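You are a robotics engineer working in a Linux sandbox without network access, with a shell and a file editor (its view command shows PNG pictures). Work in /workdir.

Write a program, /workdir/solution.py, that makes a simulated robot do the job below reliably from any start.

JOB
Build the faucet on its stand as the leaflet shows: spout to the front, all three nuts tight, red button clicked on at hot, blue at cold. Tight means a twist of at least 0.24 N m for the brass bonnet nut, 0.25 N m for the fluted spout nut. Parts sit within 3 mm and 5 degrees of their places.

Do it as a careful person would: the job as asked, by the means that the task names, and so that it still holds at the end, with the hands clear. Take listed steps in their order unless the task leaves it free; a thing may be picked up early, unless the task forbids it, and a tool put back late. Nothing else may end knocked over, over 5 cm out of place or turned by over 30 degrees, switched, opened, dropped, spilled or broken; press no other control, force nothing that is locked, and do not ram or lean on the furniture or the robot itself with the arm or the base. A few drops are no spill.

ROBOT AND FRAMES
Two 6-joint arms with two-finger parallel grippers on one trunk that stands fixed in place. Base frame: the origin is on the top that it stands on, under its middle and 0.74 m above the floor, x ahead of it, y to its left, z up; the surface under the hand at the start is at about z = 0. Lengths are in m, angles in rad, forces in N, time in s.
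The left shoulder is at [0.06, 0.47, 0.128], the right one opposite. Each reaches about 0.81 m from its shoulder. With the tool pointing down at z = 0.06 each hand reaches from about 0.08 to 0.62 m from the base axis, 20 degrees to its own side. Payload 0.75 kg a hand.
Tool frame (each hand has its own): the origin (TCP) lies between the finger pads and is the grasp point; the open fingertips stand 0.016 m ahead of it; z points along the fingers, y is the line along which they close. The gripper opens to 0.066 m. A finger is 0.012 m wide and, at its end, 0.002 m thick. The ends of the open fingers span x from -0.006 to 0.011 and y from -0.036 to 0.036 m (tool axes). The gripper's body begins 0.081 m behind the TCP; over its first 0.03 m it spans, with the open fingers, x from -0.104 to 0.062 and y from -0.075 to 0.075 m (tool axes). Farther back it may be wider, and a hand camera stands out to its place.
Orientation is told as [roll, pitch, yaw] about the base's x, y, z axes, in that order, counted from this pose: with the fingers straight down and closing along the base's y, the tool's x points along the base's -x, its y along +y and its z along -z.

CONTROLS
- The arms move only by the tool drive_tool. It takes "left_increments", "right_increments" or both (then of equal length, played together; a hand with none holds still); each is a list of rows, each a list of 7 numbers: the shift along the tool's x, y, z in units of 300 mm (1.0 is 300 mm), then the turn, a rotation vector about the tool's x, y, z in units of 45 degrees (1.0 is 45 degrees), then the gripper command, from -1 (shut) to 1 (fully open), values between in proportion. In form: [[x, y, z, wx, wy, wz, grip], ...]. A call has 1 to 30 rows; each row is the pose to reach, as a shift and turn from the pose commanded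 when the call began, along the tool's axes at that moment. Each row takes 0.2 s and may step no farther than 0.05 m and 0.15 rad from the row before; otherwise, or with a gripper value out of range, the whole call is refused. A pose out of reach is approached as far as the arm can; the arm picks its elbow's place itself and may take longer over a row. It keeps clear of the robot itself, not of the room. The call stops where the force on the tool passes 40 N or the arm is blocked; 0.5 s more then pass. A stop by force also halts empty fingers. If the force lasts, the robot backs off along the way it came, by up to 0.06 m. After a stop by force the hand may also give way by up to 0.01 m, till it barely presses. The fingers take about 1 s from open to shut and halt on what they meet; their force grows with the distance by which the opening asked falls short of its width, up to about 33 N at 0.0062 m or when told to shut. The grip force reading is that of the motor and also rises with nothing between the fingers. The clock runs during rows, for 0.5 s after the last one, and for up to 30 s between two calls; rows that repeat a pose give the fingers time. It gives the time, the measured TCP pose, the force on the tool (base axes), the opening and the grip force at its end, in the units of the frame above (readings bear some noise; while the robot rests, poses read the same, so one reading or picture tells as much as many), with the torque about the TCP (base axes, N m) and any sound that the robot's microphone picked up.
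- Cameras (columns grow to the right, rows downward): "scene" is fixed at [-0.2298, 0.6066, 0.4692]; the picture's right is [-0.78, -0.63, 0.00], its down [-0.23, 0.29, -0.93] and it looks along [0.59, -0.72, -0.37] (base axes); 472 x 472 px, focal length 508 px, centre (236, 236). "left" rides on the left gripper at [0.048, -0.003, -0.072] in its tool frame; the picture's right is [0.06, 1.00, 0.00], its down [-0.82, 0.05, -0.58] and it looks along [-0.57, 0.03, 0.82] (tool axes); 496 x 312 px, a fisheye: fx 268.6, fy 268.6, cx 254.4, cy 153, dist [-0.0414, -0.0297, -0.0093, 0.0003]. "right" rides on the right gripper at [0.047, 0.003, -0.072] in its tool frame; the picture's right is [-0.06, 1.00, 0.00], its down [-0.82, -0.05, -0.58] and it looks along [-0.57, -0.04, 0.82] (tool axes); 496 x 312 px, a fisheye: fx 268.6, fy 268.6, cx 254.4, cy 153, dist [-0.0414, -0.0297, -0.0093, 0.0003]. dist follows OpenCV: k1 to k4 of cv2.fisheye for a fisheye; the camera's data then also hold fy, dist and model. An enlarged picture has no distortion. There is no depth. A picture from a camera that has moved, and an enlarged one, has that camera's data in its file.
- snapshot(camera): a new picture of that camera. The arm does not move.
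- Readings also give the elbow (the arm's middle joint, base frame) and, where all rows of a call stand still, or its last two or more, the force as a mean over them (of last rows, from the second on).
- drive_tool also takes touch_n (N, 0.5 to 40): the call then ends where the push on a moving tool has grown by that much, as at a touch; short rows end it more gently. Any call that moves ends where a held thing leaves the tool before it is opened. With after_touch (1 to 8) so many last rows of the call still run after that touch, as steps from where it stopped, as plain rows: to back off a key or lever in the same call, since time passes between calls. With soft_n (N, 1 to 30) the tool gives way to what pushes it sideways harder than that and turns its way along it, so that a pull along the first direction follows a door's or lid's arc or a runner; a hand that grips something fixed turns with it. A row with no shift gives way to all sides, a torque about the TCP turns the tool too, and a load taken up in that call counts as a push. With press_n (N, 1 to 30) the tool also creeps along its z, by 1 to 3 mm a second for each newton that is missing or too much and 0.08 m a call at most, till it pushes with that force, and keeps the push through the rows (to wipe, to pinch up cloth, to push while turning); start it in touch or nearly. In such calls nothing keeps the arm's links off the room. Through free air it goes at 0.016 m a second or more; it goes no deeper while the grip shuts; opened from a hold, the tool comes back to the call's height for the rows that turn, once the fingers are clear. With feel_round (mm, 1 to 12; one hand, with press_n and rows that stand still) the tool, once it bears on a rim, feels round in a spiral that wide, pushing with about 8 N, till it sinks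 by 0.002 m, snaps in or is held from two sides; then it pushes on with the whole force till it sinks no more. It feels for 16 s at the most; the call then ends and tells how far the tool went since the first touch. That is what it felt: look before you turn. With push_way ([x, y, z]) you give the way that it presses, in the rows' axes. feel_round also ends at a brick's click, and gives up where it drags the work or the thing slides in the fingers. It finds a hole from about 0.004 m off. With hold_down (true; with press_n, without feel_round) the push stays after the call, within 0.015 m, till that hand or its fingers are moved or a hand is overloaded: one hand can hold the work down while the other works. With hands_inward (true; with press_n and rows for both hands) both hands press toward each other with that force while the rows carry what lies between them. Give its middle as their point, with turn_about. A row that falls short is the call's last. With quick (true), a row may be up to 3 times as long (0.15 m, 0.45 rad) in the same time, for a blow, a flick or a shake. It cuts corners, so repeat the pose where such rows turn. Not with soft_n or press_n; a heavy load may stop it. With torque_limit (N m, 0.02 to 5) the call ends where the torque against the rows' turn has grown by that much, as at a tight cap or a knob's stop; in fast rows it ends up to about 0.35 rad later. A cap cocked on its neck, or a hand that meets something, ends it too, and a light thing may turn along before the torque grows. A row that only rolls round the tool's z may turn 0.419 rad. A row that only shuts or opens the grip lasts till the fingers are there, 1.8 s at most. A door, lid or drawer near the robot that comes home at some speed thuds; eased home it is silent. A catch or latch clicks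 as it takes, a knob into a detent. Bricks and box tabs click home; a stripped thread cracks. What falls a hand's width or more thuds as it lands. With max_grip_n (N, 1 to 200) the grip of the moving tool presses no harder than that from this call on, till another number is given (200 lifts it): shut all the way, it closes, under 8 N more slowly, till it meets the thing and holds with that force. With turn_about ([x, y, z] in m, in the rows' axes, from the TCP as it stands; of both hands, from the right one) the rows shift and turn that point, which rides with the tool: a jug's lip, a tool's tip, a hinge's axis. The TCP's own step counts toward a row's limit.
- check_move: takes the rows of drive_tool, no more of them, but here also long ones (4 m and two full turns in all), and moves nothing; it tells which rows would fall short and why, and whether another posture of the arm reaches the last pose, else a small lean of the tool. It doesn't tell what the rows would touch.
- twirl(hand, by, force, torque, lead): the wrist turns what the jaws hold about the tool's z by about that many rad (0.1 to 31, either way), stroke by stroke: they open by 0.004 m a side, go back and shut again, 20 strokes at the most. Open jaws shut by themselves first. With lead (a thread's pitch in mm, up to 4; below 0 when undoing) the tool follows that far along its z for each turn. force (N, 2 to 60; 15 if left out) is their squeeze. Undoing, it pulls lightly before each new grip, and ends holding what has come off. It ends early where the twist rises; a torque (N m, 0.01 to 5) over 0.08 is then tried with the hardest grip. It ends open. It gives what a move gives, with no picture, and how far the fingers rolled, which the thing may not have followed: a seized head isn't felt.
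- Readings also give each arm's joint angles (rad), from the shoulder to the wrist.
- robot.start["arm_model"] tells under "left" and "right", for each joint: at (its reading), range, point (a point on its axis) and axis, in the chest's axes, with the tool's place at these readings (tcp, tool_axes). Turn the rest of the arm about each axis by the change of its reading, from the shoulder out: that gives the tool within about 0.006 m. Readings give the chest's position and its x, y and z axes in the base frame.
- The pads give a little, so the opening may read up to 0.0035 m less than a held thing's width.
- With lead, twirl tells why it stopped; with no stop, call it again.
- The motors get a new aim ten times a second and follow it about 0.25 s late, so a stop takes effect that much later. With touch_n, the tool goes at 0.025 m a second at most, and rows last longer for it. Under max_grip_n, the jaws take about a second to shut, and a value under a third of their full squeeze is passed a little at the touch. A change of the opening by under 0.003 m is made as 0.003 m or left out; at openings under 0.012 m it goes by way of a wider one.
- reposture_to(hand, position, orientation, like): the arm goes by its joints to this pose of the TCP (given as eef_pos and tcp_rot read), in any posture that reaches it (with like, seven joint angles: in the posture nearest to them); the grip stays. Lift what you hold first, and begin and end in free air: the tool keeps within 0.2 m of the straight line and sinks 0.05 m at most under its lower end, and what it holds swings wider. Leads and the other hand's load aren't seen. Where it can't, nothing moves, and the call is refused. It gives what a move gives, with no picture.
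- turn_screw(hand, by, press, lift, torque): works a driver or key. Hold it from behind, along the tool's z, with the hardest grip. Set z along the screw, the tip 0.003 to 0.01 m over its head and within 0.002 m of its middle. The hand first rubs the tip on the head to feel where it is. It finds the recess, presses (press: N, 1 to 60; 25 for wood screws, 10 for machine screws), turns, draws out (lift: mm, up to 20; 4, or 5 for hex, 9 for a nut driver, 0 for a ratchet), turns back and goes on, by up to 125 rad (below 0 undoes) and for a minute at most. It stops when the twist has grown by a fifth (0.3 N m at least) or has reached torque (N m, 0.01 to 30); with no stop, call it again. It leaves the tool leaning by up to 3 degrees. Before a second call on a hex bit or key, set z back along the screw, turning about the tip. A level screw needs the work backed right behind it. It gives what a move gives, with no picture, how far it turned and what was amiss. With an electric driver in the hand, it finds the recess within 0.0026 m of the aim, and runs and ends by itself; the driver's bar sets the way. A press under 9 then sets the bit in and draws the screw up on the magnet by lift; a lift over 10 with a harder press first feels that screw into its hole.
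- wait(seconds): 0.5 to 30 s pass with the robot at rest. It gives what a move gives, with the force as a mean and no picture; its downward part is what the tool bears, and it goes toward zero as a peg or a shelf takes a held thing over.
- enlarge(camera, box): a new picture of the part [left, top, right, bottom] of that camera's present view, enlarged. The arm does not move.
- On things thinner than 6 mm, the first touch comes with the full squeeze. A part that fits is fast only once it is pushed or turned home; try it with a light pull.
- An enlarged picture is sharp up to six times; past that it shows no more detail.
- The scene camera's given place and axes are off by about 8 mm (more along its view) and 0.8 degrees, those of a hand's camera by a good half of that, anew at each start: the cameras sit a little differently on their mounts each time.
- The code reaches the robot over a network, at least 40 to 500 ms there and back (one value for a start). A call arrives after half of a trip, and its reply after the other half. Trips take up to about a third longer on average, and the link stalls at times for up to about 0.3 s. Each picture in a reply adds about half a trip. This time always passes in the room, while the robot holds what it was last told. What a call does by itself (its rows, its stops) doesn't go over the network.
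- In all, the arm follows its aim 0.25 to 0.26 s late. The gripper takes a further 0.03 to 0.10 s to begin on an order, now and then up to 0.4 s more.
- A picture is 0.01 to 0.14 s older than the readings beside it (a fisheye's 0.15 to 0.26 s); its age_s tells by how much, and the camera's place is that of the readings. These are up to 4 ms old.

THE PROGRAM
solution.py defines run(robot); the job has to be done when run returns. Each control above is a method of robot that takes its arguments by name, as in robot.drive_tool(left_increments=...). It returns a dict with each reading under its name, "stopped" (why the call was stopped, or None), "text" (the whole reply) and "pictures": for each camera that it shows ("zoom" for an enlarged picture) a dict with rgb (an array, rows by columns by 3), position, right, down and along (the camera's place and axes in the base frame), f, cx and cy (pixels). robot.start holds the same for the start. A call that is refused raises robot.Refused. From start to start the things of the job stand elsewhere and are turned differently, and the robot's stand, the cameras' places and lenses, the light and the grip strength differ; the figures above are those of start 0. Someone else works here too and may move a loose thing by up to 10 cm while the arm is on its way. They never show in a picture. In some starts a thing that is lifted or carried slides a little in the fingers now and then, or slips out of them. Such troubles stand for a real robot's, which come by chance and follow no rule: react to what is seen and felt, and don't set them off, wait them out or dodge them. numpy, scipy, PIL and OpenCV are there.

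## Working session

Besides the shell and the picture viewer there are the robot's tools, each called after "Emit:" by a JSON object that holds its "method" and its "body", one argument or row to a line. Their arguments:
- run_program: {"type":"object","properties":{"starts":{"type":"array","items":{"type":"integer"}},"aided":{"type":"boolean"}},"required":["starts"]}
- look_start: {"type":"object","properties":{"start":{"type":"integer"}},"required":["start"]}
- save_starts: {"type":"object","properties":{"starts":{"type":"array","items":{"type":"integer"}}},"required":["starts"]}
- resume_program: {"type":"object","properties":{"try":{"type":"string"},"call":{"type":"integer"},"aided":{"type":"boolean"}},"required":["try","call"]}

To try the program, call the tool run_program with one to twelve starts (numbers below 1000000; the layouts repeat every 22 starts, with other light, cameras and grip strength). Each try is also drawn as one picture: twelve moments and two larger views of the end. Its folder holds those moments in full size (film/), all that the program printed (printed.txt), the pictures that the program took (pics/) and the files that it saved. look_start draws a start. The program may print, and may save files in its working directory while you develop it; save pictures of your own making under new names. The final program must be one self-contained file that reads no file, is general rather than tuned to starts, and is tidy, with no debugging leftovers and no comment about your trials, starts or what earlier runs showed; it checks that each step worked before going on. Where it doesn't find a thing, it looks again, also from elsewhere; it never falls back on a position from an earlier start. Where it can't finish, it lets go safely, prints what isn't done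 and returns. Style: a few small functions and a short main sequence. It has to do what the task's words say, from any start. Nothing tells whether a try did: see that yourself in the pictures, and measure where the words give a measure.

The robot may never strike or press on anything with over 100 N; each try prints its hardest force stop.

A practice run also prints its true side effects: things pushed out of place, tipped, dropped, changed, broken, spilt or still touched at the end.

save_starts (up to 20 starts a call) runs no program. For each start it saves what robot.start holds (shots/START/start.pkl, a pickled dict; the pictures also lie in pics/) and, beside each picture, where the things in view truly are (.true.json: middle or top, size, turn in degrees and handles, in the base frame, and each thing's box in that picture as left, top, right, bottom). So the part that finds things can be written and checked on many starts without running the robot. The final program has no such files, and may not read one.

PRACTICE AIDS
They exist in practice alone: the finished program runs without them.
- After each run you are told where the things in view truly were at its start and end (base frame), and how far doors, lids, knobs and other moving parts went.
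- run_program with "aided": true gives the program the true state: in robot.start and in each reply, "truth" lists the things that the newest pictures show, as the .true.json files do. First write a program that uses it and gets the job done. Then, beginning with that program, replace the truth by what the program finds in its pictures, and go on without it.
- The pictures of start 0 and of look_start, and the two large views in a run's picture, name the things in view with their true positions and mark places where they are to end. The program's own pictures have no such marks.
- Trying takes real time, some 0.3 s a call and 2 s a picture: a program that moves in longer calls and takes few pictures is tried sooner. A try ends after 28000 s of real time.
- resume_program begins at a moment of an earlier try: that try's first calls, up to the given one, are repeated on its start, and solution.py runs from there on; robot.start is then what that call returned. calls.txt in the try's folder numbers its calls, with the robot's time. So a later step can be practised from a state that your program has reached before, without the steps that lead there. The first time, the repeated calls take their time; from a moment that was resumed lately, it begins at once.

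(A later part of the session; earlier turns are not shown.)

```bash
cd /workdir && wc -l src/* && cat mk.sh && cat full.py && cat src/a_geometry.py src/b_shapes.py
```

```text
  287 src/a_geometry.py
  170 src/b_shapes.py
  337 src/c_hand.py
  102 src/d_parts.py
  154 src/e_scene.py
  226 src/f_bench.py
  287 src/g_skills.py
  216 src/h_steps.py
 1779 total
#!/bin/bash
# usage: mk.sh [experiment.py]   dev build;  mk.sh final  strips the lines marked #D
cd /workdir; cat src/[a-z]_*.py dev.py > lib.py
if [ "$1" = final ]; then cat src/[a-z]_*.py | grep -v '#D$' > solution.py; else cat lib.py "$@" > solution.py; fi; python3 -m py_compile solution.py

# dev: the real program, but it gives up early when a step takes too many calls
import traceback
STEP_CALLS, ALL_CALLS = 420, 2000
_checkpoint, _mark = checkpoint, [0]
def checkpoint(bench, step):
    _mark[0] = bench.hands[0].robot.n; _checkpoint(bench, step)
_trace_call = trace_call
def trace_call(h, batch):
    _trace_call(h, batch)
    if h.robot.n - _mark[0] > STEP_CALLS or h.robot.n > ALL_CALLS: raise SystemError('too many calls')
_run = run
def run(robot):
    try:
        _run(robot)
    except Exception as e:
        log('  CRASH', traceback.format_exc()[-1500:]); print('CRASH', repr(e))
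    log('== END', time.strftime('%H:%M:%S'))
"""Builds the faucet on its stand with two arms, guided by the hand cameras and by touch."""
from contextlib import suppress
from dataclasses import dataclass, replace
from functools import lru_cache

import cv2
import numpy as np
from scipy.ndimage import gaussian_filter1d
from scipy.optimize import linprog
from scipy.spatial.transform import Rotation

cv2.setNumThreads(1)
MM, DEGREE = 0.001, np.pi / 180
BACK, LEFT, UP = np.eye(3)


class Trouble(Exception):
    """A step did not work out."""


# ---------------------------------------------------------------- poses

def turn(vector):
    return cv2.Rodrigues(np.asarray(vector, float))[0]


def pose(position=(0, 0, 0), rotation=np.eye(3)):
    matrix = np.eye(4)
    matrix[:3, :3], matrix[:3, 3] = rotation, position
    return matrix


def nudged(matrix, step):
    """The pose shifted by step[:3] and turned by step[3:] about its own origin."""
    return pose(matrix[:3, 3] + step[:3], turn(step[3:]) @ matrix[:3, :3])


def gap(a, b):
    """The step that nudges pose a into pose b."""
    return np.r_[b[:3, 3] - a[:3, 3], Rotation.from_matrix(b[:3, :3] @ a[:3, :3].T).as_rotvec()]


def raised(matrix, height):
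    return pose(matrix[:3, 3] + height * UP, matrix[:3, :3])


def placed(matrix, points):
    return points @ matrix[:3, :3].T + matrix[:3, 3]


def pointing(yaw, lean=0.0):
    """Tool axes with the camera facing along yaw and the fingers leaning out that way."""
    return turn(yaw * UP) @ turn([0, -lean, 0]) @ np.diag([-1.0, 1.0, -1.0])


def upright(x, y, z, yaw=0.0):
    return pose((x, y, z), turn(yaw * UP))


def bearing(vector):
    return np.arctan2(vector[1], vector[0])


def wrapped(angle, period=2 * np.pi):
    return (angle + period / 2) % period - period / 2


def tilt(matrix):
    """The angle between a pose's z axis and the vertical."""
    return np.arccos(np.clip(matrix[2, 2], -1, 1))


def lattice(reach, step, *axes):
    """Shifts along the axes, up to reach either way."""
    ticks = np.arange(-round(reach / step), round(reach / step) + 1) * step
    return np.stack(np.meshgrid(*[ticks] * len(axes)), -1).reshape(-1, len(axes)) @ np.array(axes, float)


def invert(matrix):
    return pose(-matrix[:3, 3] @ matrix[:3, :3], matrix[:3, :3].T)


def spread(*deviations):
    """A covariance from standard deviations."""
    return np.diag(np.hstack(deviations) ** 2.0)


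def unit(vectors):
    return vectors / (np.linalg.norm(vectors, axis=-1, keepdims=True) + 1e-12)


def slopes(function, size, step=1e-5):
    """Value and Jacobian of a vector function at zero."""
    value = function(np.zeros(size))
    return value, np.stack([(function(e * step) - value) / step for e in np.eye(size)], -1)


# ---------------------------------------------------------------- pictures

def camera_pose(picture):
    axes = np.array([picture['right'], picture['down'], picture['along']]).T
    return pose(picture['position'], Rotation.from_matrix(axes).as_matrix())


class View:
    """An undistorted picture with its camera's pose in the kit's frame."""

    def __init__(self, picture, camera, fingers=()):
        self.rgb = picture['rgb'].astype(np.float32)
        self.f, self.centre = picture['f'], np.array([picture['cx'], picture['cy']]) - 0.5
        self.camera, self.grains = camera, {}
        self.clear = np.zeros(self.rgb.shape[:2], np.uint8)
        self.clear[3:-3, 3:-3] = 1
        for corners in fingers:
            hull = cv2.convexHull(self.pixels(corners, np.eye(4)).round().astype(np.int32))
            cv2.fillConvexPoly(self.clear, hull, 0)

    @property
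    def eye(self):
        return self.camera[:3, 3]

    def pixels(self, points, camera=None):
        camera = self.camera if camera is None else camera
        local = (points - camera[:3, 3]) @ camera[:3, :3]
        return np.clip(self.centre + self.f * local[..., :2] / np.maximum(local[..., 2:], 1e-4), -2e4, 2e4)

    def colours(self, pixels):
        return cv2.remap(self.rgb, pixels.astype(np.float32), None, cv2.INTER_LINEAR, borderMode=cv2.BORDER_REPLICATE)

    def shows(self, pixels):
        x, y = np.clip(pixels.round().astype(int), 0, np.array(self.clear.shape[::-1]) - 1).T
        return self.clear[y, x].T > 0

    def trace(self, points, along, camera=None):
        """An outline's pixels and its normals there."""
        at = self.pixels(points, camera)
        run = unit(self.pixels(points + 1e-5 * along, camera) - at)
        return at, run[..., ::-1] * [-1, 1]

    def grain(self, blur):
        """How clearly an edge runs through each pixel, as a vector at twice its normal's angle."""
        if blur not in self.grains:
            smooth = cv2.GaussianBlur(self.rgb, None, 0.7)
            dx, dy = (cv2.Sobel(smooth, -1, *order, scale=1 / 8) for order in ((1, 0), (0, 1)))
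            grain = np.dstack([(dx * dx - dy * dy).sum(2), 2 * (dx * dy).sum(2)]) * self.clear[..., None]
            grain /= (dx * dx + dy * dy).sum(2, keepdims=True) + 40
            self.grains[blur] = np.dstack([cv2.GaussianBlur(grain, None, blur), self.clear])
        return self.grains[blur]

    def agreement(self, points, along, shifts, slack):
        """For each shift of an outline: how much of it runs along edges (within about slack), and how much is in view."""
        middle, axes = shifts.mean(0), self.camera[:3, :3]
        _, normal = self.trace(points + middle, along)
        a, b = (shifts @ axes).astype(np.float32), ((points - self.eye) @ axes).astype(np.float32)
        scale = np.float32(self.f) / np.maximum(a[:, 2:] + b[:, 2], np.float32(MM))
        x, y = ((a[:, k:k + 1] + b[:, k]) * scale + np.float32(self.centre[k]) for k in (0, 1))
        blur = max(0.6, round(2 * slack * float(np.median(scale[0]))) / 2)
        weights = np.zeros((len(points), 3, 2), np.float32)
        weights[:, 0, 0], weights[:, 1, 0], weights[:, 2, 1] = normal[:, 0] ** 2 - normal[:, 1] ** 2, 2 * normal.prod(1), 1
        grain = cv2.remap(self.grain(blur), x, y, cv2.INTER_LINEAR)
        return (grain.reshape(len(shifts), -1) @ weights.reshape(-1, 2)).T / len(points)

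    def edges(self, at, normal, tint, reach):
        """How far along each normal the strongest edge lies, and its strength.

        An outline runs anticlockwise round what it bounds; tint weighs the colours so that this is
        the brighter side, or is zero where any change of colour will do.
        """
        offsets = np.arange(-np.ceil(reach.max()) - 2, np.ceil(reach.max()) + 2.1, 0.5)
        across = at[:, None] + offsets[:, None] * normal[:, None]
        change = -2 * gaussian_filter1d(self.colours(across), 1.6, axis=1, order=1)
        score = np.where(tint.any(1)[:, None], (change * tint[:, None]).sum(2), np.linalg.norm(change, axis=2))
        peaks = (score >= np.roll(score, 1, 1)) & (score > np.roll(score, -1, 1)) & (abs(offsets) <= reach[:, None])
        merit = np.where(peaks & self.shows(across), score * np.exp(-(offsets / reach[:, None]) ** 2), 0)
        best, rows = np.clip(merit.argmax(1), 1, len(offsets) - 2), np.arange(len(at))
        before, peak, after = (score[rows, best + k] for k in (-1, 0, 1))
        offset = offsets[best] + np.clip(0.25 * (before - after) / np.minimum(before - 2 * peak + after, -1e-6), -0.5, 0.5)
        return offset, np.where(merit[rows, best] > 0, peak, 0)


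def fit(view, outline, camera_at, doubt, farthest=45, bent=lambda points, step: points):
    """Lays an outline onto the view's edges.

    camera_at(step) is the camera's pose in the outline's frame, bent(points, step) tells where the outline's points then lie,
    and doubt is the covariance of step.
    Gives the step, the information that the edges hold about it, and the share of them that fit.
    """
    prior, step = np.linalg.inv(doubt), np.zeros(len(doubt))
    for narrowing in (1, 1, 0.6, 0.35, 0.2, 0.1, 0.05, 0):
        camera = camera_at(step)
        lines = outline(camera[:3, 3])
        seen = view.shows(view.pixels(lines[0], camera))
        if seen.sum() < 15:
            return 0 * step, 0 * doubt, 0.0
        points, along, tint = (column[seen] for column in lines)
        at, normal = view.trace(bent(points, step), along, camera)
        _, jacobian = slopes(lambda more: (view.pixels(bent(points, step + more), camera_at(step + more)) * normal).sum(1), len(step))
        reach = 2 + np.minimum(3 * np.sqrt(((jacobian @ doubt) * jacobian).sum(1)), farthest) * narrowing
        offset, strength = view.edges(at, normal, tint, reach)
        more = 0 * step
        for _ in range(8):
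            trust = 3 * (strength > 7) / (1 + (3 * (jacobian @ more - offset) / reach) ** 2) ** 2
            information = (jacobian.T * trust) @ jacobian
            more = np.linalg.solve(information + prior, (jacobian.T * trust) @ offset - prior @ step)
        step = step + more
    return step, information, np.mean((strength > 7) & (abs(offset) < 0.8))


def segments(corners, spacing):
    """Points and direction along each stretch of a broken line."""
    for a, b in zip(corners, corners[1:]):
        count = int(np.linalg.norm(b - a) / spacing) + 1
        yield a + (np.arange(count)[:, None] + 0.5) / count * (b - a), unit(b - a)


def joined(lines):
    """Points, directions and tints of several lines as one outline."""
    return [np.vstack([np.broadcast_to(line[k], line[0].shape) for line in lines]).astype(float) for k in range(3)]


# ---------------------------------------------------------------- the board and the stand
# The kit's frame: origin on the bench under the middle of the stand, x to the back, y toward HOT.
# The stand may slide a little on the board; the frame goes with the stand.

BOARD_TOP, STAND_TOP = 12 * MM, 42.5 * MM
BOARD = np.array([-87.4, 177.3, -350, 350]) * MM
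STAND = np.array([-55.05, 55.05, -150.1, 150.1]) * MM
HOT, MIDDLE, COLD = 101.6 * MM, 0.0, -101.6 * MM
STAND_BEVEL = 2.5 * MM
LABELS = ((np.array([-51.7, -33.3, 76.5, 126.8]) * MM, STAND_TOP, (1, -1, 0)),
          (np.array([-51.7, -33.3, -126.8, -76.5]) * MM, STAND_TOP, (-1, 0, 1)),
          (np.array([-87.3, -63.5, -325.5, -205.2]) * MM, BOARD_TOP, (-0.3, 0.3, 1)))


def sides(rectangle, height):
    """Points, direction and outward normal of each side of a level rectangle."""
    x0, x1, y0, y1 = rectangle
    corners = np.c_[[x0, x1, x1, x0, x0], [y0, y0, y1, y1, y0], [height] * 5]
    return [(points, along, np.cross(along, UP)) for points, along in segments(corners, 4 * MM)]


def kit_outline(eye):
    """The edges of board, stand and labels as seen from the eye: points, directions and tints."""
    lines = []
    for points, along, out in sides(BOARD, BOARD_TOP):
        lines.append((points * [1, 1, (eye - points[0]) @ out < 0], along, (1, 0, -1)))
    for points, along, out in sides(STAND, STAND_TOP):
        beyond, above = (eye - points[0]) @ out, eye[2] - STAND_TOP
        if beyond < 0:
            lines.append((points + STAND_BEVEL * (unit(out * above - UP * beyond) - out - UP), along, (-1, 0, 1)))
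    lines += [(points, along, tint) for rectangle, height, tint in LABELS for points, along, _ in sides(rectangle, height)]
    return joined(lines)


def slid(x, y, yaw):
    return upright(x, y, 0, yaw)


def with_board_slid(points, slide):
    return np.where(points[:, 2:] < 2 * BOARD_TOP, placed(slid(*slide), points), points)


def overhead(view, xs, ys, height):
    """The picture laid out on a level plane, and where it shows that plane."""
    pixels = view.pixels(np.stack(np.broadcast_arrays(xs[:, None], ys[None], height), -1))
    return view.colours(pixels), view.shows(pixels)


def find_kit(view):
    """The kit's rough pose in the frame of the view's camera pose, by the look of the stand; or None."""
    cell = 4 * MM
    xs, ys = np.arange(0, 0.7, cell), np.arange(-0.5, 0.5, cell)
    rgb, shown = overhead(view, xs, ys, STAND_TOP)
    chroma = np.dstack([rgb[..., 0] - rgb[..., 2], rgb[..., 0] - rgb[..., 1]]) / (rgb.sum(2, keepdims=True) + 30)
    chroma = (chroma * shown[..., None]).astype(np.float32)
    grid = np.stack(np.meshgrid(*[np.arange(-45, 46) * cell] * 2, indexing='ij'), -1)
    best = (0.45, None)
    for yaw in np.radians(np.arange(-180, 180, 4)):
        x, y = (grid @ turn(yaw * UP)[:2, :2]).transpose(2, 0, 1)
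        pattern = np.zeros((*x.shape, 2), np.float32)
        for (x0, x1, y0, y1), colour in ((BOARD * 2, (-0.15, -0.08)), (BOARD, (0.2, 0.08)), (STAND, (0, 0)),
                                         (LABELS[0][0], (0.3, 0.3)), (LABELS[1][0], (-0.3, -0.1))):
            pattern[(x0 < x) & (x < x1) & (y0 < y) & (y < y1)] = colour
        _, score, _, (column, row) = cv2.minMaxLoc(cv2.matchTemplate(chroma, pattern, cv2.TM_CCOEFF_NORMED))
        if score > best[0]:
            best = (score, pose((xs[row + 45], ys[column + 45], 0), turn(yaw * UP)))
    return best[1]


# ---------------------------------------------------------------- the parts' shapes

def circle(radius, height, count=6):
    angles = np.arange(count) * 2 * np.pi / count
    return np.c_[radius * np.cos(angles), radius * np.sin(angles), np.full(count, height)]


class Solid:
    """A solid of revolution. Its profile (r, z in mm) runs outward, up, and back in; frame places its axis.

    Smooth corners of the profile show only against the background, plain ones not at all.
    """

    def __init__(self, *profile, frame=np.eye(4), smooth=(), plain=()):
        self.profile, self.frame, self.smooth, self.plain = np.array(profile) * MM, frame, smooth, plain
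        self.normals = unit(np.roll(self.profile, -1, 0) - self.profile)[:, ::-1] * [1, -1]
        self.section = np.zeros((400, 200), np.uint8)
        cv2.fillPoly(self.section, [(np.array(profile) * 4).round().astype(np.int32) + [0, 1]], 1)
        self.section[:, 1:] = cv2.erode(self.section, np.ones((3, 3), np.uint8))[:, 1:]

    def holds(self, points):
        x, y, z = np.moveaxis(placed(invert(self.frame), points) * (4 / MM), -1, 0)
        return self.section[np.clip(z + 1.5, 0, 399).astype(int), np.minimum(np.hypot(x, y) + 0.5, 199).astype(int)] > 0

    def skin(self):
        """Points all over its surface."""
        profile = np.vstack([self.profile, *(points for points, _ in segments(self.profile, 3 * MM))])
        return placed(self.frame, np.vstack([circle(r, z, int(r / (0.4 * MM)) + 1) for r, z in profile]))

    def lines(self, eye, spacing):
        """Its rims and flanks as seen from the eye."""
        eye = placed(invert(self.frame), eye)
        distance, lines = max(np.hypot(*eye[:2]), MM), []
        for k, (r, z) in enumerate(self.profile):
            if r == 0 or k in self.plain:
                continue
            out = circle(1, 0, int(2 * np.pi * r / spacing))
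            before, after = (nr * (out @ eye - r) + nz * (eye[2] - z) > 0 for nr, nz in self.normals[[k - 1, k]])
            out = out[(before != after) | (before & (k not in self.smooth))]
            lines.append((out * r + z * UP, np.cross(UP, out)))
            (nr, nz), (r1, z1) = self.normals[k], self.profile[(k + 1) % len(self.profile)]
            cosine = (r - nz * (eye[2] - z) / nr) / distance if nr > 0.05 else 1
            for angle in (bearing(eye) + sign * np.arccos(cosine) for sign in (1, -1) if abs(cosine) < 1):
                out = np.array([np.cos(angle), np.sin(angle), 0])
                lines += segments([out * r + z * UP, out * r1 + z1 * UP], spacing)
        return [(placed(self.frame, points), along @ self.frame[:3, :3].T, 0) for points, along in lines]


class Shape:
    """Solids, broken lines and unseen bulk (mm), with the origin in the middle of the part's foot."""

    def __init__(self, *solids, wires=(), bulk=()):
        self.solids, self.wires = solids, [np.array(wire) * MM for wire in wires]
        self.cloud = np.vstack([*(solid.skin() for solid in solids), *self.wires, np.reshape(bulk, (-1, 3)) * MM])
        self.size = np.linalg.norm(self.cloud, axis=1).max()
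        self.round = len(solids) == 1 and not wires

    def outline(self, eye, spacing=1.2 * MM):
        lines = [(points, along, 0) for wire in self.wires for points, along in segments(wire, spacing)]
        lines = joined(lines + [line for solid in self.solids for line in solid.lines(eye, spacing)])
        rays = lines[0][:, None] + unit(eye - lines[0])[:, None] * np.geomspace(0.7 * MM, 60 * MM, 24)[:, None]
        hidden = np.any([solid.holds(rays).any(1) for solid in self.solids], 0)
        return [column[~hidden] for column in lines]


def match(view, shape, place, shifts, turns, slack=0.5 * MM):
    """The shape's pose that suits the view best, within the shifts and turns from place, and how clearly it shows there."""
    def clarity(at, shifts):
        points, along, _ = shape.outline(placed(invert(at), view.eye))
        agreeing, seen = view.agreement(placed(at, points), along @ at[:3, :3].T, shifts, slack)
        return agreeing / np.maximum(seen, 0.3)

    scores = np.array([clarity(nudged(place, np.r_[0, 0, 0, vector]), shifts) - 0.05 * np.linalg.norm(vector) for vector in turns])
    scores -= 0.06 * np.linalg.norm(shifts, axis=1) / abs(shifts).max()
    best_turn, best_shift = np.unravel_index(scores.argmax(), scores.shape)
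    place = nudged(place, np.r_[shifts[best_shift], turns[best_turn]])
    pixels = view.f * slack / np.linalg.norm(place[:3, 3] - view.eye)
    doubt = spread([0.01 * MM] * 3, [0.02 if shape.size > 0.1 else 1e-4] * 3)
    doubt[:3, :3] += shifts.T @ shifts / len(shifts)
    doubt[3:, 3:] += turns.T @ turns / len(turns)
    step, _, _ = fit(view, shape.outline, lambda more: invert(nudged(place, more)) @ view.camera, doubt, farthest=2 * pixels + 1)
    place = nudged(place, step)
    return place, clarity(place, np.zeros((1, 3)))[0]


@lru_cache(None)
def rough_outline(shape, direction):
    return shape.outline(0.25 * unit(np.array(direction)), 2.2 * MM)[:2]


def hexagon(flats, height):
    return circle(flats / np.sqrt(3), height)[np.arange(7) % 6]


def arm_of_cross(k):
    frame = pose(11 * MM * UP, turn(k * np.pi / 2 * UP) @ turn([0, np.pi / 2, 0]))
    return Solid((0, 9), (4, 10), (3.5, 19), (6, 25), (6, 28), (3.5, 31), (0, 31), frame=frame, smooth=range(7))


def rod(start, end, radius):
    """A round rod between two points (x, z)."""
    run = np.subtract(end, start)
    frame = pose(np.insert(start, 1, 0) * MM, turn([0, np.arctan2(*run), 0]))
    return Solid((0, 0), (radius, 0), (radius, np.hypot(*run)), (0, np.hypot(*run)), frame=frame, smooth=[1], plain=[2])


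def hole_of_plate(y):
    return Solid((13.7, 11.5), (20, 11.5), (20, 14), (13.7, 14), frame=pose((0, y, 0)), plain=(0, 1, 2))


PLATE = Shape(*map(hole_of_plate, (HOT, MIDDLE, COLD)),
              bulk=[(x, y, z) for x in range(-28, 29, 2) for y in range(-130, 131, 2) for z in (0, 14) if np.hypot(x, max(abs(y) - 102, 0)) <= 28])
SIDE_POST = Shape(Solid((0, 0), (13, 0), (13, 28.5), (12, 31.5), (9.7, 31.5), (9.7, 2), (0, 2), smooth=[2]))
MIDDLE_POST = Shape(Solid((0, 0), (13, 0), (13, 73.7), (12, 76.7), (7.4, 76.7), (7.4, 52), (0, 52), smooth=[2]))
CARTRIDGE = Shape(Solid((0, 0), (9, 0), (9, 23), (12, 23), (12, 27), (4, 27), (4, 67), (3, 70), (0, 70), smooth=[6]))
GASKET = Shape(Solid((4.6, 0), (12.5, 0), (12.5, 2.5), (4.6, 2.5)))
BONNET = Shape(Solid((13, 0), (16, 0), (16, 20), (14.4, 22), (4.7, 22), (4.7, 18.5), (13, 18.5), plain=(0, 1, 2, 3, 6)),
               wires=[hexagon(32, 0), hexagon(32, 20), hexagon(29.2, 22), *zip(hexagon(32, 0)[1:], hexagon(32, 20)[1:])])
DOME = Shape(Solid((0, 0), (26.3, 0), (26.3, 2), (24.2, 4), (23.8, 24), (22.7, 30), (19.5, 34.2), (15, 36.5), (4.9, 38), (4.9, 30), (0, 30),
                   smooth=(4, 5, 6, 7), plain=[9]))
HANDLE = Shape(Solid((4.3, 0), (10.5, 0), (10.5, 18), (8.8, 20), (4.3, 20)), *map(arm_of_cross, range(4)))
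RING = Shape(Solid((13.65, 0), (18.6, 0), (19.4, 0.8), (19.4, 3.2), (18.6, 4), (13.65, 4), smooth=(2, 3), plain=(1, 4)))
DIVERTER = Shape(Solid((0, 0), (6.5, 0), (6.5, 9), (4, 9), (4, 18), (6.5, 18), (6.5, 35), (5.5, 36), (0, 36), smooth=[6]))
CAP = Shape(Solid((0, 0), (19.1, 0), (19.1, 20), (17.9, 23.3), (11, 28), (0, 29), smooth=(2, 4)))
BUTTON = Shape(Solid((0, 0), (10.4, 0), (10.4, 9.2), (9.8, 11.6), (0, 13.8), smooth=[2]))
HUB = Solid((13.7, 0), (20, 0), (20, 40), (18, 42), (13.7, 42), plain=[0])
SPOUT = Shape(HUB, rod((19, 20), (48, 22), 7.8), rod((48, 22), (132, 62), 7.8), rod((132, 62), (150, 61), 7.8), rod((160, 28), (160, 46), 10))

RING_SHIFTS = np.vstack([lattice(7 * MM, MM, BACK, LEFT) + height * MM * UP for height in range(-9, 7, 3)])
RING_TILTS = np.vstack([circle(0, 0, 1), circle(0.22, 0, 8), circle(0.45, 0, 12), circle(0.66, 0, 16)])
# A ring may hang on the top of the middle post. For each tilt: how far out and how high its middle then is.
RING_HANGS = [pose((out * way + height * UP) * MM, turn(angle * DEGREE * np.cross(UP, way))) @ pose(-2 * MM * UP)
              for angle, out, height in ((22, 0.5, 116.5), (31, 1.5, 116.5), (40, 3.4, 117), (48, 5, 119), (56, 6.8, 118.5),
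                                         (66, 9, 117.5), (77, 11.5, 115))
              for way in circle(1, 0, 20)]


def fit_ring(view, place):
    """A ring's pose close to place, and the share of its outline that fits; the fingers may have squeezed it oval."""
    across = unit(view.camera[:3, 0] @ place[:3, :3] * [1, 1, 0])
    oval = np.diag([1, 1, 0]) - 2 * np.outer(across, across)
    step, _, share = fit(view, RING.outline, lambda more: invert(nudged(place, more[:6])) @ view.camera,
                         spread([1.5 * MM] * 3, 0.08, 0.08, 1e-4, 0.02), 15, lambda points, more: points + more[6] * points @ oval)
    return nudged(place, step[:6]), share


def match_ring(view, place):
    """The same for a ring that may have shifted farther, or hang cocked."""
    best = fit_ring(view, place)
    for vector in RING_TILTS:
        if best[1] < 0.7:
            start = nudged(upright(*place[:3, 3], bearing(place[:, 0])), np.r_[0, 0, 0, vector])
            start, _ = match(view, RING, start, RING_SHIFTS, np.zeros((1, 3)), 0.7 * MM)
            best = max(best, fit_ring(view, start), key=lambda sighting: sighting[1])
    return best


def match_hanging_ring(view):
    """The pose of a ring that hangs on the top of the middle post, or None; seen edge-on, it cannot be told."""
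    best, least = None, 0.47
    for start in RING_HANGS:
        if unit(view.eye - start[:3, 3]) @ start[:3, 2] > 0.3:
            place, _ = match(view, RING, start, lattice(2 * MM, MM, BACK, LEFT, UP), np.zeros((1, 3)), 0.7 * MM)
            place, share = fit_ring(view, place)
            shift, swing = np.linalg.norm(gap(start, place).reshape(2, 3), axis=1)
            if share > least and shift < 3.5 * MM and swing < 0.2 and tilt(place) > 16 * DEGREE:
                best, least = place, share
    return best
```

```bash
cd /workdir && cat src/c_hand.py src/d_parts.py
```

```text
# ---------------------------------------------------------------- the arms

JOINTS = [0, 1, 3, 4, 5, 6]
OPEN = 66 * MM
WRIST, REACH = 0.2, 0.596
TOUCH = 13  # N: more than the joints' friction shows in the force
STIFFNESS = np.array([200, 200, 320, 90, 70, 14.0])
PLAY = np.array([3, 17, 6.8, 2.5, 3, 3.3]) / 1000
SAG = np.array([0, 21, 6, 0, 0, 0]) / 1000
# One finger, from its pad's face outward (tool axes): as two convex pieces, and the edge of its tip.
FINGER = np.array([[[-3.8, -0.4, 16.8], [7.6, -0.4, 16.8], [-3.8, 2.8, 16.8], [7.6, 2.8, 16.8],
                    [-11, -0.4, -25], [19, -0.4, -25], [-11, 22, -25], [19, 22, -25]],
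                   [[-11, 2, -20], [19, 2, -20], [-11, 22, -20], [19, 22, -20],
                    [-14, 2, -58], [19, 2, -58], [-14, 50, -50], [19, 50, -45]]]) * MM
FINGERTIP = np.array([[7, 0, 16.3], [-3.2, 0, 16.3], [-6.7, 0, -5]]) * MM


@lru_cache(None)
def gripper(opening):
    """Points on the fingers, the gripper's body and the camera, in the tool's frame; the fingertips come first."""
    fingers = [(x, sign * (opening / MM / 2 + y), 16.5 - back) for back in range(0, 97, 6) for sign in (1, -1)
               for x in np.linspace(max(-4 - 0.17 * back, -14), min(8 + 0.27 * back, 19), 5)
               for y in np.linspace(0, min(2.8 + 0.46 * back, 42), 3)]
    body = [(x, y, z) for x in np.linspace(-104, 62, 15) for y in np.linspace(-75, 75, 13) for z in (-81, -115)]
    camera = [(x, y, z) for x in (32, 45, 58, 70) for y in (-22, -7, 7, 22) for z in (-60, -85)]
    return np.array(fingers + body + camera) * MM


class Chain:
    """An arm's kinematics as the motors tell them, in the base frame."""

    def __init__(self, start, side):
        model, chest = start['arm_model'][side], pose(start['chest position'], np.array(start['chest axes']).T)
        self.zero, self.range = np.array(model['at'])[JOINTS], np.array(model['range'])[JOINTS]
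        self.points = placed(chest, np.array(model['point'])[JOINTS])
        self.axes = unit(np.array(model['axis'])[JOINTS] @ chest[:3, :3].T)
        self.tool = chest @ pose(model['tcp'], Rotation.from_matrix(np.array(model['tool_axes']).T).as_matrix())

    def forward(self, angles):
        """The tool's pose and the Jacobian."""
        moved, points, axes = np.eye(4), [], []
        for point, axis, angle in zip(self.points, self.axes, angles - self.zero):
            points.append(placed(moved, point))
            axes.append(moved[:3, :3] @ axis)
            rotation = turn(axis * angle)
            moved = moved @ pose(point - rotation @ point, rotation)
        tool = moved @ self.tool
        return tool, np.vstack([np.cross(axes, tool[:3, 3] - np.array(points)).T, np.transpose(axes)])

    def inverse(self, goal, angles, forward=None):
        """Joint angles for a pose, or None where it is out of reach."""
        for _ in range(40):
            tool, jacobian = (forward or self.forward)(angles)
            miss = gap(tool, goal)
            if abs(miss).max() < 2e-5:
                return angles if abs(angles[5]) < self.range[5, 1] else None
            step = np.linalg.solve(jacobian.T @ jacobian + 1e-6 * np.eye(6), jacobian.T @ miss)
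            angles = angles + step * min(1, 0.4 / abs(step).max())
            angles = np.r_[np.clip(angles[:5], *self.range[:5].T), wrapped(angles[5])]
        return None


class Hand:
    """An arm with its gripper and camera. It works in the kit's frame and learns its own errors.

    The errors are: joint offsets (0-5), sag (6-7), the camera's mount (8-13), the base's place (14-17),
    the board's slide under the stand (18-20) and a rest (21-26) that holds only near where it was seen.
    """

    SLIDE = np.array([0.5, 0.5, 1.5]) * MM
    REST = np.array([0.7, 0.7, 0.7, 2, 2, 1.5]) * MM

    def __init__(self, robot, side):
        self.robot, self.side, self.chain = robot, side, Chain(robot.start, side)
        self.outward = 1 if side == 'left' else -1
        self.seat = self.mount = invert(self.chain.tool) @ camera_pose(robot.start['pictures'][side])
        self.lens = robot.start['pictures'][side]
        self.kit = np.eye(4)
        self.errors = np.zeros(27)
        self.doubt = spread(0.03, 0.015, 0.015, 0.05, 0.02, 0.05, 0.03, 0.03, [0.004] * 3, [0.006] * 3,
                            0.03, 0.03, 0.002, 0.08, self.SLIDE, self.REST)
        self.angles = self.order = self.chain.zero
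        self.bias, self.old_bias, self.lessons = np.zeros(6), np.zeros(6), 0
        self.opening, self.load, self.grip, self.snaps, self.mishaps = OPEN, None, None, 0, []
        self.note(robot.start)

    # ---- where the hand is

    def base(self, errors):
        return slid(*errors[18:21]) @ upright(*errors[14:18]) @ invert(self.kit)

    def camera(self, errors=None, angles=None):
        errors, angles = self.errors if errors is None else errors, self.angles if angles is None else angles
        forearm = 0.3 * np.cos(angles[1] + angles[2] - 1.37)
        sag = np.array([0, errors[6] * (0.306 * np.sin(angles[1] + 0.196) + forearm - 0.45), errors[7] * (forearm - 0.3), 0, 0, 0])
        tool = self.base(errors) @ self.chain.forward(angles + errors[:6] + sag)[0]
        return nudged(tool, errors[21:]) @ nudged(self.mount, errors[8:14])

    def true_forward(self, angles):
        axes = self.base(self.errors)[:3, :3]
        return self.camera(angles=angles) @ invert(self.seat), np.kron(np.eye(2), axes) @ self.chain.forward(angles)[1]

    @property
    def tool(self):
        return self.true_forward(self.angles)[0]

    def angles_for(self, goal, near=None):
        return self.chain.inverse(goal, self.angles if near is None else near, self.true_forward)

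    @property
    def shoulder(self):
        return placed(self.base(self.errors), self.chain.points[1])

    def arm(self, tool):
        """From the shoulder to the wrist, for a pose of the tool."""
        return placed(tool, -WRIST * UP) - self.shoulder

    def within_reach(self, tool):
        """The pose, drawn in toward the shoulder if need be."""
        arm = self.arm(tool)
        excess = np.hypot(*arm[:2]) - np.sqrt(REACH ** 2 - arm[2] ** 2)
        return pose(tool[:3, 3] - max(excess, 0) * unit(arm * [1, 1, 0]), tool[:3, :3])

    def above(self, goal):
        return self.tool[2, 3] - goal[2, 3]

    def note(self, reply):
        """Takes in the readings of a reply."""
        self.reply, side = reply, self.side
        self.width, self.force = reply[side + '_width'], np.array(reply[side + '_wrist_force'])
        self.twist = reply[side + '_moment'][2]
        rotation = Rotation.from_euler('xyz', reply[side + '_tcp_rot']).as_matrix() @ pointing(0)
        self.arrive(pose(reply[side + '_eef_pos'], rotation), np.array(reply[side + '_joint angles'])[JOINTS])

    def arrive(self, tool, near):
        """Follows the hand to a read pose; the farther it went, the less of the local rest holds."""
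        angles = self.chain.inverse(tool, near)
        angles = near if angles is None else angles
        keep = np.ones(27)
        keep[21:] = np.exp(-np.linalg.norm((angles - self.angles) * [1, 1, 0.6, 1, 0.6, 0.3]) / 0.6)
        self.errors = self.errors * keep
        self.doubt = self.doubt * np.outer(keep, keep) + np.diag(np.r_[np.zeros(21), self.REST ** 2] * (1 - keep ** 2))
        self.angles = angles

    # ---- seeing

    def fingers(self):
        """The fingers' pieces in the camera's frame."""
        to_camera = invert(self.seat)
        return [placed(to_camera, (piece + [0, self.width / 2, 0]) * [1, sign, 1]) for piece in FINGER for sign in (1, -1)]

    def picture(self, box, hidden=()):
        picture = self.robot.enlarge(camera=self.side, box=[float(edge) for edge in box])['pictures']['zoom']
        return View(picture, self.camera(), [*self.fingers(), *hidden])

    def close_up(self, points, margin=10 * MM):
        """An enlarged picture of the points, as far as they lie round the fingers."""
        camera, lens = self.camera(), self.lens
        local = (points - camera[:3, 3]) @ camera[:3, :3]
        matrix = np.array([[lens['f'], 0, lens['cx']], [0, lens['fy'], lens['cy']], [0, 0, 1]])
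        pixels = cv2.fisheye.projectPoints(local[None], np.zeros(3), np.zeros(3), matrix, np.array(lens['dist']))[0][0]
        margin *= lens['f'] / np.linalg.norm(local, axis=1).min()
        return self.picture([*np.clip(pixels.min(0) - margin, (100, 0), (370, 270)), *np.clip(pixels.max(0) + margin, (140, 40), (410, 310))])

    def locate(self):
        """Finds where the hand truly is from the kit's edges in a wide picture; returns that, or None if they did not show."""
        view = self.picture([60, 0, 450, 220], [placed(invert(self.seat), self.load.cloud())] if self.load else [])
        slide = self.errors[18:21]
        self.doubt[18:21, 18:21] += spread(self.SLIDE)

        def mismatch(errors):
            return np.r_[gap(view.camera, self.camera(errors)), errors[18:21] - slide]

        _, jacobian = slopes(lambda more: mismatch(self.errors + more), 27)
        for widening in (1, 9, 50):
            rest = spread([0.2 * MM] * 3, [0.001] * 3, [0] * 3) * widening
            step, information, share = fit(view, kit_outline, lambda more: nudged(view.camera, more[:6]),
                                           jacobian @ self.doubt @ jacobian.T * widening + rest,
                                           bent=lambda points, more: with_board_slid(points, slide + more[6:]))
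            if share > 0.4:
                break
        else:
            log('  LOCATE FAILED %.2f' % share, keep(view, 'locate'))  #D
            return None
        if widening > 1 or np.linalg.norm(step[:3]) > 2.5 * MM or share < 0.55: log('   locate', widening, '%.2f' % share, mm(step[:6]))  #D
        self.doubt[21:, 21:] += rest[:6, :6]
        doubt = jacobian @ self.doubt @ jacobian.T
        gain = self.doubt @ jacobian.T @ np.linalg.inv(doubt)
        self.doubt = self.doubt - gain @ (doubt - np.linalg.inv(np.linalg.inv(doubt) + information)) @ gain.T
        view.camera, slide = nudged(view.camera, step[:6]), slide + step[6:]
        for _ in range(3):
            self.errors = self.errors - gain @ mismatch(self.errors)
        return view

    def find_fingertips(self):
        """How well the open fingertips show, and how the camera sits by that."""
        view, guess = self.picture([120, 20, 390, 290]), nudged(self.mount, self.errors[8:14])
        view.clear[3:-3, 3:-3] = 1
        tips = [(FINGERTIP[::sign] + [0, self.width / 2, 0]) * [1, sign, 1] for sign in (1, -1)]
        outline = joined([(points, along, -0.6) for tip in tips for points, along in segments(tip, 0.5 * MM)])
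        step, _, share = fit(view, lambda eye: outline, lambda more: nudged(guess, more), spread([2.5 * MM] * 3, 0.001, 0.001, 0.007))
        log('   tips %.2f' % share, mm(step))  #D
        return share, nudged(guess, step)

    # ---- moving

    def send(self, orders, **options):
        """Drives through joint orders; tells whether nothing stopped it."""
        queue, haste = [], 3 if 'quick' in options else 1
        for before, order in zip([self.order, *orders], orders):
            step = gap(self.chain.forward(before)[0], self.chain.forward(order)[0])
            count = int(max(np.linalg.norm(step[:3]) / 0.044, np.linalg.norm(step[3:]) / 0.145) / haste) + 1
            queue += [before + (order - before) * (k + 1) / count for k in range(count)]
        for first in range(0, len(queue), 30):
            start, batch = invert(self.chain.forward(self.order)[0]), queue[first:first + 30]
            steps = [gap(np.eye(4), start @ self.chain.forward(order)[0]) for order in batch]
            rows = [[*map(float, step / ([0.3] * 3 + [np.pi / 4] * 3)), 2 * self.opening / OPEN - 1] for step in steps]
            self.note(self.robot.drive_tool(**{self.side + '_increments': rows}, **options))
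            trace_call(self, batch)  #D
            self.order = batch[-1]
            self.snaps += 'snap' in self.reply['text'] or 'click' in self.reply['text']
            if self.old_bias is None and (self.reply['stopped'] or self.force[2] > 2 * TOUCH):
                self.old_bias = self.bias
            if self.reply['stopped']:
                self.order = self.angles
                return False
        return True

    def restate(self):
        """Sets the commanded pose anew, in free air: at the start, after a stop and after a hard push it is known only roughly."""
        self.bias, self.old_bias = self.old_bias, None
        order = np.clip(self.angles + self.lead(self.angles), *self.chain.range.T)
        tool = self.chain.forward(order)[0]
        before = self.tool  #D
        with suppress(self.robot.Refused):
            self.note(self.robot.reposture_to(hand=self.side, position=tool[:3, 3].tolist(), like=np.insert(order, 2, 0).tolist(),
                                              orientation=Rotation.from_matrix(tool[:3, :3] @ pointing(0).T).as_euler('xyz').tolist()))
            self.order = order
        log('   restate', mm(gap(before, self.tool)), self.force, self.order is order)  #D

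    def learn(self, angles, shares):
        """Makes up for a share of how far the hand has ended from joint angles, along and about each axis."""
        jacobian = self.chain.forward(angles)[1]
        self.bias = self.bias + np.linalg.solve(jacobian, shares * (jacobian @ (angles - self.angles)))

    def lead(self, angles, way=np.zeros(6), press=0):
        """How far the order has to run ahead of joints that turn that way while the hand presses down."""
        lever = self.chain.forward(angles)[1][2]
        lead = self.bias - SAG + way * PLAY - press * lever / STIFFNESS
        lead[1] += (lever[1] + 0.4) * (0.035 - 0.027 * way[1])
        return lead

    def follow(self, path, press=None, way=np.zeros(6), **options):
        """Goes through joint angles. In free air (no press) it learns from how far it ends off."""
        orders, last = [], self.angles
        for angles in path:
            turning = abs(angles - last) > 5e-4
            way, last = np.where(turning, np.sign(angles - last), way), np.where(turning, angles, last)
            orders.append(np.clip(last + self.lead(last, way, press or 0), *self.chain.range.T))
        done = self.send([(self.order + orders[0]) / 2, *orders, orders[-1]], **options)
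        if done and press is None and self.force[2] < TOUCH:
            self.lessons += 1
            self.learn(last, np.maximum([0.3, 0.3, 0.5, 0.5, 0.5, 0.3], 1 / self.lessons))
        return done

    def path(self, goals, pace):
        """Joint angles along straight lines through the poses."""
        start, path = self.tool, [self.angles]
        for goal in goals:
            step = gap(start, goal)
            count = int(max(np.linalg.norm(step[:3]) / pace, np.linalg.norm(step[3:]) / 0.11)) + 1
            for k in range(count):
                path.append(self.angles_for(nudged(start, step * (k + 1) / count), path[-1]))
                if path[-1] is None:
                    raise Trouble('a place is out of reach')
            start = goal
        return path[1:]

    def move(self, *goals, pace=30 * MM, press=None):
        if not self.follow(self.path(goals, pace), press):
            raise Trouble(f'the {self.side} hand was stopped: {self.reply["stopped"]}')

    def settle(self, goal, slack):
        """Goes to a pose gently, and again while it ends too high or more than slack to the side; a touch from below ends it."""
        trace = []  #D
        for _ in range(8):
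            self.move(goal, pace=4 * MM)
            trace.append('%.1f/%.1f' % (np.linalg.norm(gap(goal, self.tool)[:2]) / MM, self.above(goal) / MM))  #D
            if self.force[2] > TOUCH or self.above(goal) < 0.8 * MM and np.linalg.norm(gap(goal, self.tool)[:2]) < slack:
                break
        log('   settle', *trace)  #D

    def inch(self, aim, most, way=1, clear=np.inf):
        """Steps down (or up) to just past aim, or until most newtons move the hand no farther.

        Down to the height clear above aim it is free, and steers for the line through aim.
        """
        push, snaps, step = 0, self.snaps, 3 * MM
        trace = []  #D
        while push <= most + 8 * (way * self.force[2] < most + 4) and way * self.above(aim) > -2 * MM and self.snaps == snaps:
            height = self.above(aim)
            angles = self.path([raised(aim, height - way * step)], 1)[-1]
            order = angles + self.lead(angles, way * self.downward(), way * push)
            if not self.send([(self.order + order) / 2, order]):
                self.check_stop()
                break
            if self.above(aim) > clear:
                self.learn(angles, np.array([0.4, 0.4, 0, 0, 0, 0]))
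            gone = way * (height - self.above(aim))
            trace.append('%.1f/%.0f' % (self.above(aim) / MM, self.force[2]) + ('~%.1f' % (np.linalg.norm(gap(aim, self.tool)[:2]) / MM)) * int(clear < 1))  #D
            push = max(0, push + 4 * (gone < step / 2) - 2 * (gone > 1.5 * step))
            if self.force[2] > 32 and gone < 0.6 * MM:
                break
        if trace: log('   sink' if way > 0 else '   up', most, ' '.join(trace if len(trace) < 8 else trace[:2] + ['..'] + trace[-4:]), mm(gap(aim, self.tool))[:2])  #D

    def check_stop(self):
        """A stop by force is no trouble while pressing; any other is."""
        if 'force' not in self.reply['stopped']:
            raise Trouble(f'the {self.side} hand was stopped: {self.reply["stopped"]}')

    def rise(self, height, pace=5 * MM):
        self.move(self.within_reach(raised(self.tool, height)), pace=pace, press=0)

    def jaws(self, opening):
        self.opening = opening
        self.send([self.order])
        self.send([self.order] * 2)

    def holding(self):
        """Whether the fingers are as far apart as their grip on the load should leave them."""
        return abs(self.width - self.opening) > MM and abs(self.width / MM - self.grip.width) < self.grip.give

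    def downward(self):
        """The way that the joints turn when the hand sinks."""
        return np.clip(2 * np.linalg.solve(self.true_forward(self.angles)[1], [0, 0, -1, 0, 0, 0]), -1, 1)


# ---------------------------------------------------------------- the kinds of part
# A colour is a list of ranges of log(R/G), log(B/G) and log(G), in hundredths, against the board's wood.

CHROME = [((-32, 10, -90), (12, 46, 90))]
BRASS = [((-12, -150, -90), (30, -22, 90)), ((-26, 12, 10), (0, 42, 90))]
WHITE = [((-28, 8, 5), (0, 42, 90))]
BLACK = [((-32, -8, -250), (16, 55, -72))]
BRICK = [((34, -6, -85), (72, 26, -15))]
GREEN = [((-110, -35, -100), (-45, 18, 45))]
RED = [((74, 12, -170), (160, 62, -40))]
BLUE = [((-110, 68, -110), (-46, 150, 10))]


@dataclass(frozen=True, eq=False)
class Grip:
    """How the fingers hold a part (mm and degrees, in the part's frame)."""
    low: float
    approach: float
    width: float
    release: float
    shut: float = 0
    give: float = 3
    along: float = 0
    aside: float = 0
    spins: tuple = tuple(range(0, 360, 15))
    pitches: tuple = (0, 4, -4, 8, -8, 12, -12, 17, -17, 22, -22)

    def tool(self, spin, pitch):
        """The tool's pose, with the fingertips' lower corner at the height low."""
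        axes = pointing(spin * DEGREE, pitch * DEGREE)
        height = self.low + 4 * np.cos(pitch * DEGREE) + 5.5 * abs(np.sin(pitch * DEGREE))
        return pose((np.array([self.along, 0, height]) - axes @ [1.9, self.aside, 12]) * MM, axes)


@dataclass(frozen=True, eq=False)
class Kind:
    """A kind of part: how it looks and may lie about, and how the fingers fit it, press on its face, carry it and turn it."""
    name: str
    shape: Shape
    colour: list
    spots: np.ndarray
    clarity: float
    grip: Grip
    face: Grip
    count: int = 1
    rests: tuple = (np.eye(4),)
    carry: Grip = None
    lever: Grip = None
    falls: tuple = ()
    droop: float = 0


def rests(yaws=(0,), pitch=0, height=0):
    """Poses in which a part may rest on a level top."""
    return tuple(pose(height * MM * UP, turn(yaw * DEGREE * UP) @ turn(pitch * DEGREE * LEFT)) for yaw in yaws)


def face(height, opening):
    """The fingertips set on a part's top, on both sides of what sticks out of it."""
    return Grip(height, opening, 0, opening + 9, pitches=(0, 4, 8, 12))


deck_plate = Kind('deck plate', PLATE, CHROME, np.array([(x, y, 12) for x in (-19, 19) for y in (-110, -40, 40, 110)]), 0.3,
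                  Grip(1.5, 66, 55, 66, spins=(90, 270)), face(14, 31), rests=rests(np.arange(0, 180, 1.5)),
                  carry=Grip(2.5, 26, 14, 26, aside=21, spins=(90, 270)))
seal_ring = Kind('seal ring', RING, BLACK, circle(16.5, 4, 8), 0.3, Grip(-3, 52, 39, 50, shut=38.8, spins=tuple(range(0, 360, 30))),
                 face(4, 31), 2, rests() + rests(height=8))
# A ring stays round only in a light grip, in a firmer one while it is round the diverter, or held by its wall.
RING_ON_POST = replace(seal_ring.grip, shut=37.4, spins=Grip.spins, pitches=tuple(range(-56, 57, 8)))
RING_BY_WALL = Grip(0.8, 17, 5.5, 12.5, aside=16, pitches=(0, 4, -4, 8, -8))
red_button = Kind('red button', BUTTON, RED, circle(4, 12), 0.35, Grip(3, 33, 19.6, 33), face(13.5, 0))
blue_button = replace(red_button, name='blue button', colour=BLUE, clarity=0.25)
gasket = Kind('gasket', GASKET, BRICK, circle(8.5, 2.5), 0.3, Grip(-2, 37, 24, 36), face(2.5, 13), 2, rests() + rests(height=8.4))
diverter = Kind('diverter', DIVERTER, GREEN, np.outer([21, 25, 29, 33], UP), 0.15, Grip(24, 27, 11.5, 24), face(36, 0),
                rests=rests() + rests(range(0, 360, 10), 90, 6.5), carry=Grip(28, 17.5, 11.5, 20))
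cartridge = Kind('cartridge', CARTRIDGE, WHITE, circle(8, 25), 0.25, Grip(30, 24, 7, 22), face(27, 13), 2,
                 falls=rests(range(0, 360, 6), 92, 12))
bonnet_nut = Kind('bonnet nut', BONNET, BRASS, circle(10, 22), 0.25, Grip(6, 46, 31, 46, spins=tuple(range(0, 360, 60))), face(22, 14), 2,
                  rests(range(0, 60, 10)))
dome = Kind('dome', DOME, CHROME, circle(13, 36), 0.35, Grip(10, 64, 49, 62), face(37.7, 14), 2)
between_arms = Grip(5, 38, 23, 35, give=4, spins=(45, 135, 225, 315))
handle = Kind('handle', HANDLE, CHROME, np.r_[circle(26, 14, 4), circle(17, 13, 4)], 0.18, between_arms, face(20, 12), 2,
              rests(range(0, 90, 6)), lever=between_arms)
spout = Kind('spout', SPOUT, CHROME, np.r_[circle(16, 42, 4), [(x, 0, z) for x, z in ((35, 24), (60, 30), (90, 45), (120, 60), (145, 64))]], 0.2,
             Grip(32.5, 54, 39.6, 54, spins=(90, 270), pitches=(0, 4, -4, 8, -8)), face(42, 31),
             rests=sum((rests(range(0, 360, 2), pitch, pitch / 3) for pitch in (3, 7, 11, 15)), ()), droop=11,
             carry=Grip(17, 34, 15, 36, along=55, spins=(0, 180)), lever=Grip(38, 34, 15, 30, along=100, spins=(0, 180)))
spout_nut = Kind('spout nut', CAP, CHROME, circle(9, 27), 0.28, Grip(8, 52, 37, 50), face(29, 0))

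# The kinds that are surest to be known come first.
KINDS = (deck_plate, seal_ring, red_button, blue_button, gasket, diverter, cartridge, bonnet_nut, dome, handle, spout, spout_nut)


@dataclass(eq=False)
class Part:
    kind: Kind
    place: np.ndarray

    def cloud(self):
        return placed(self.place, self.kind.shape.cloud)
```

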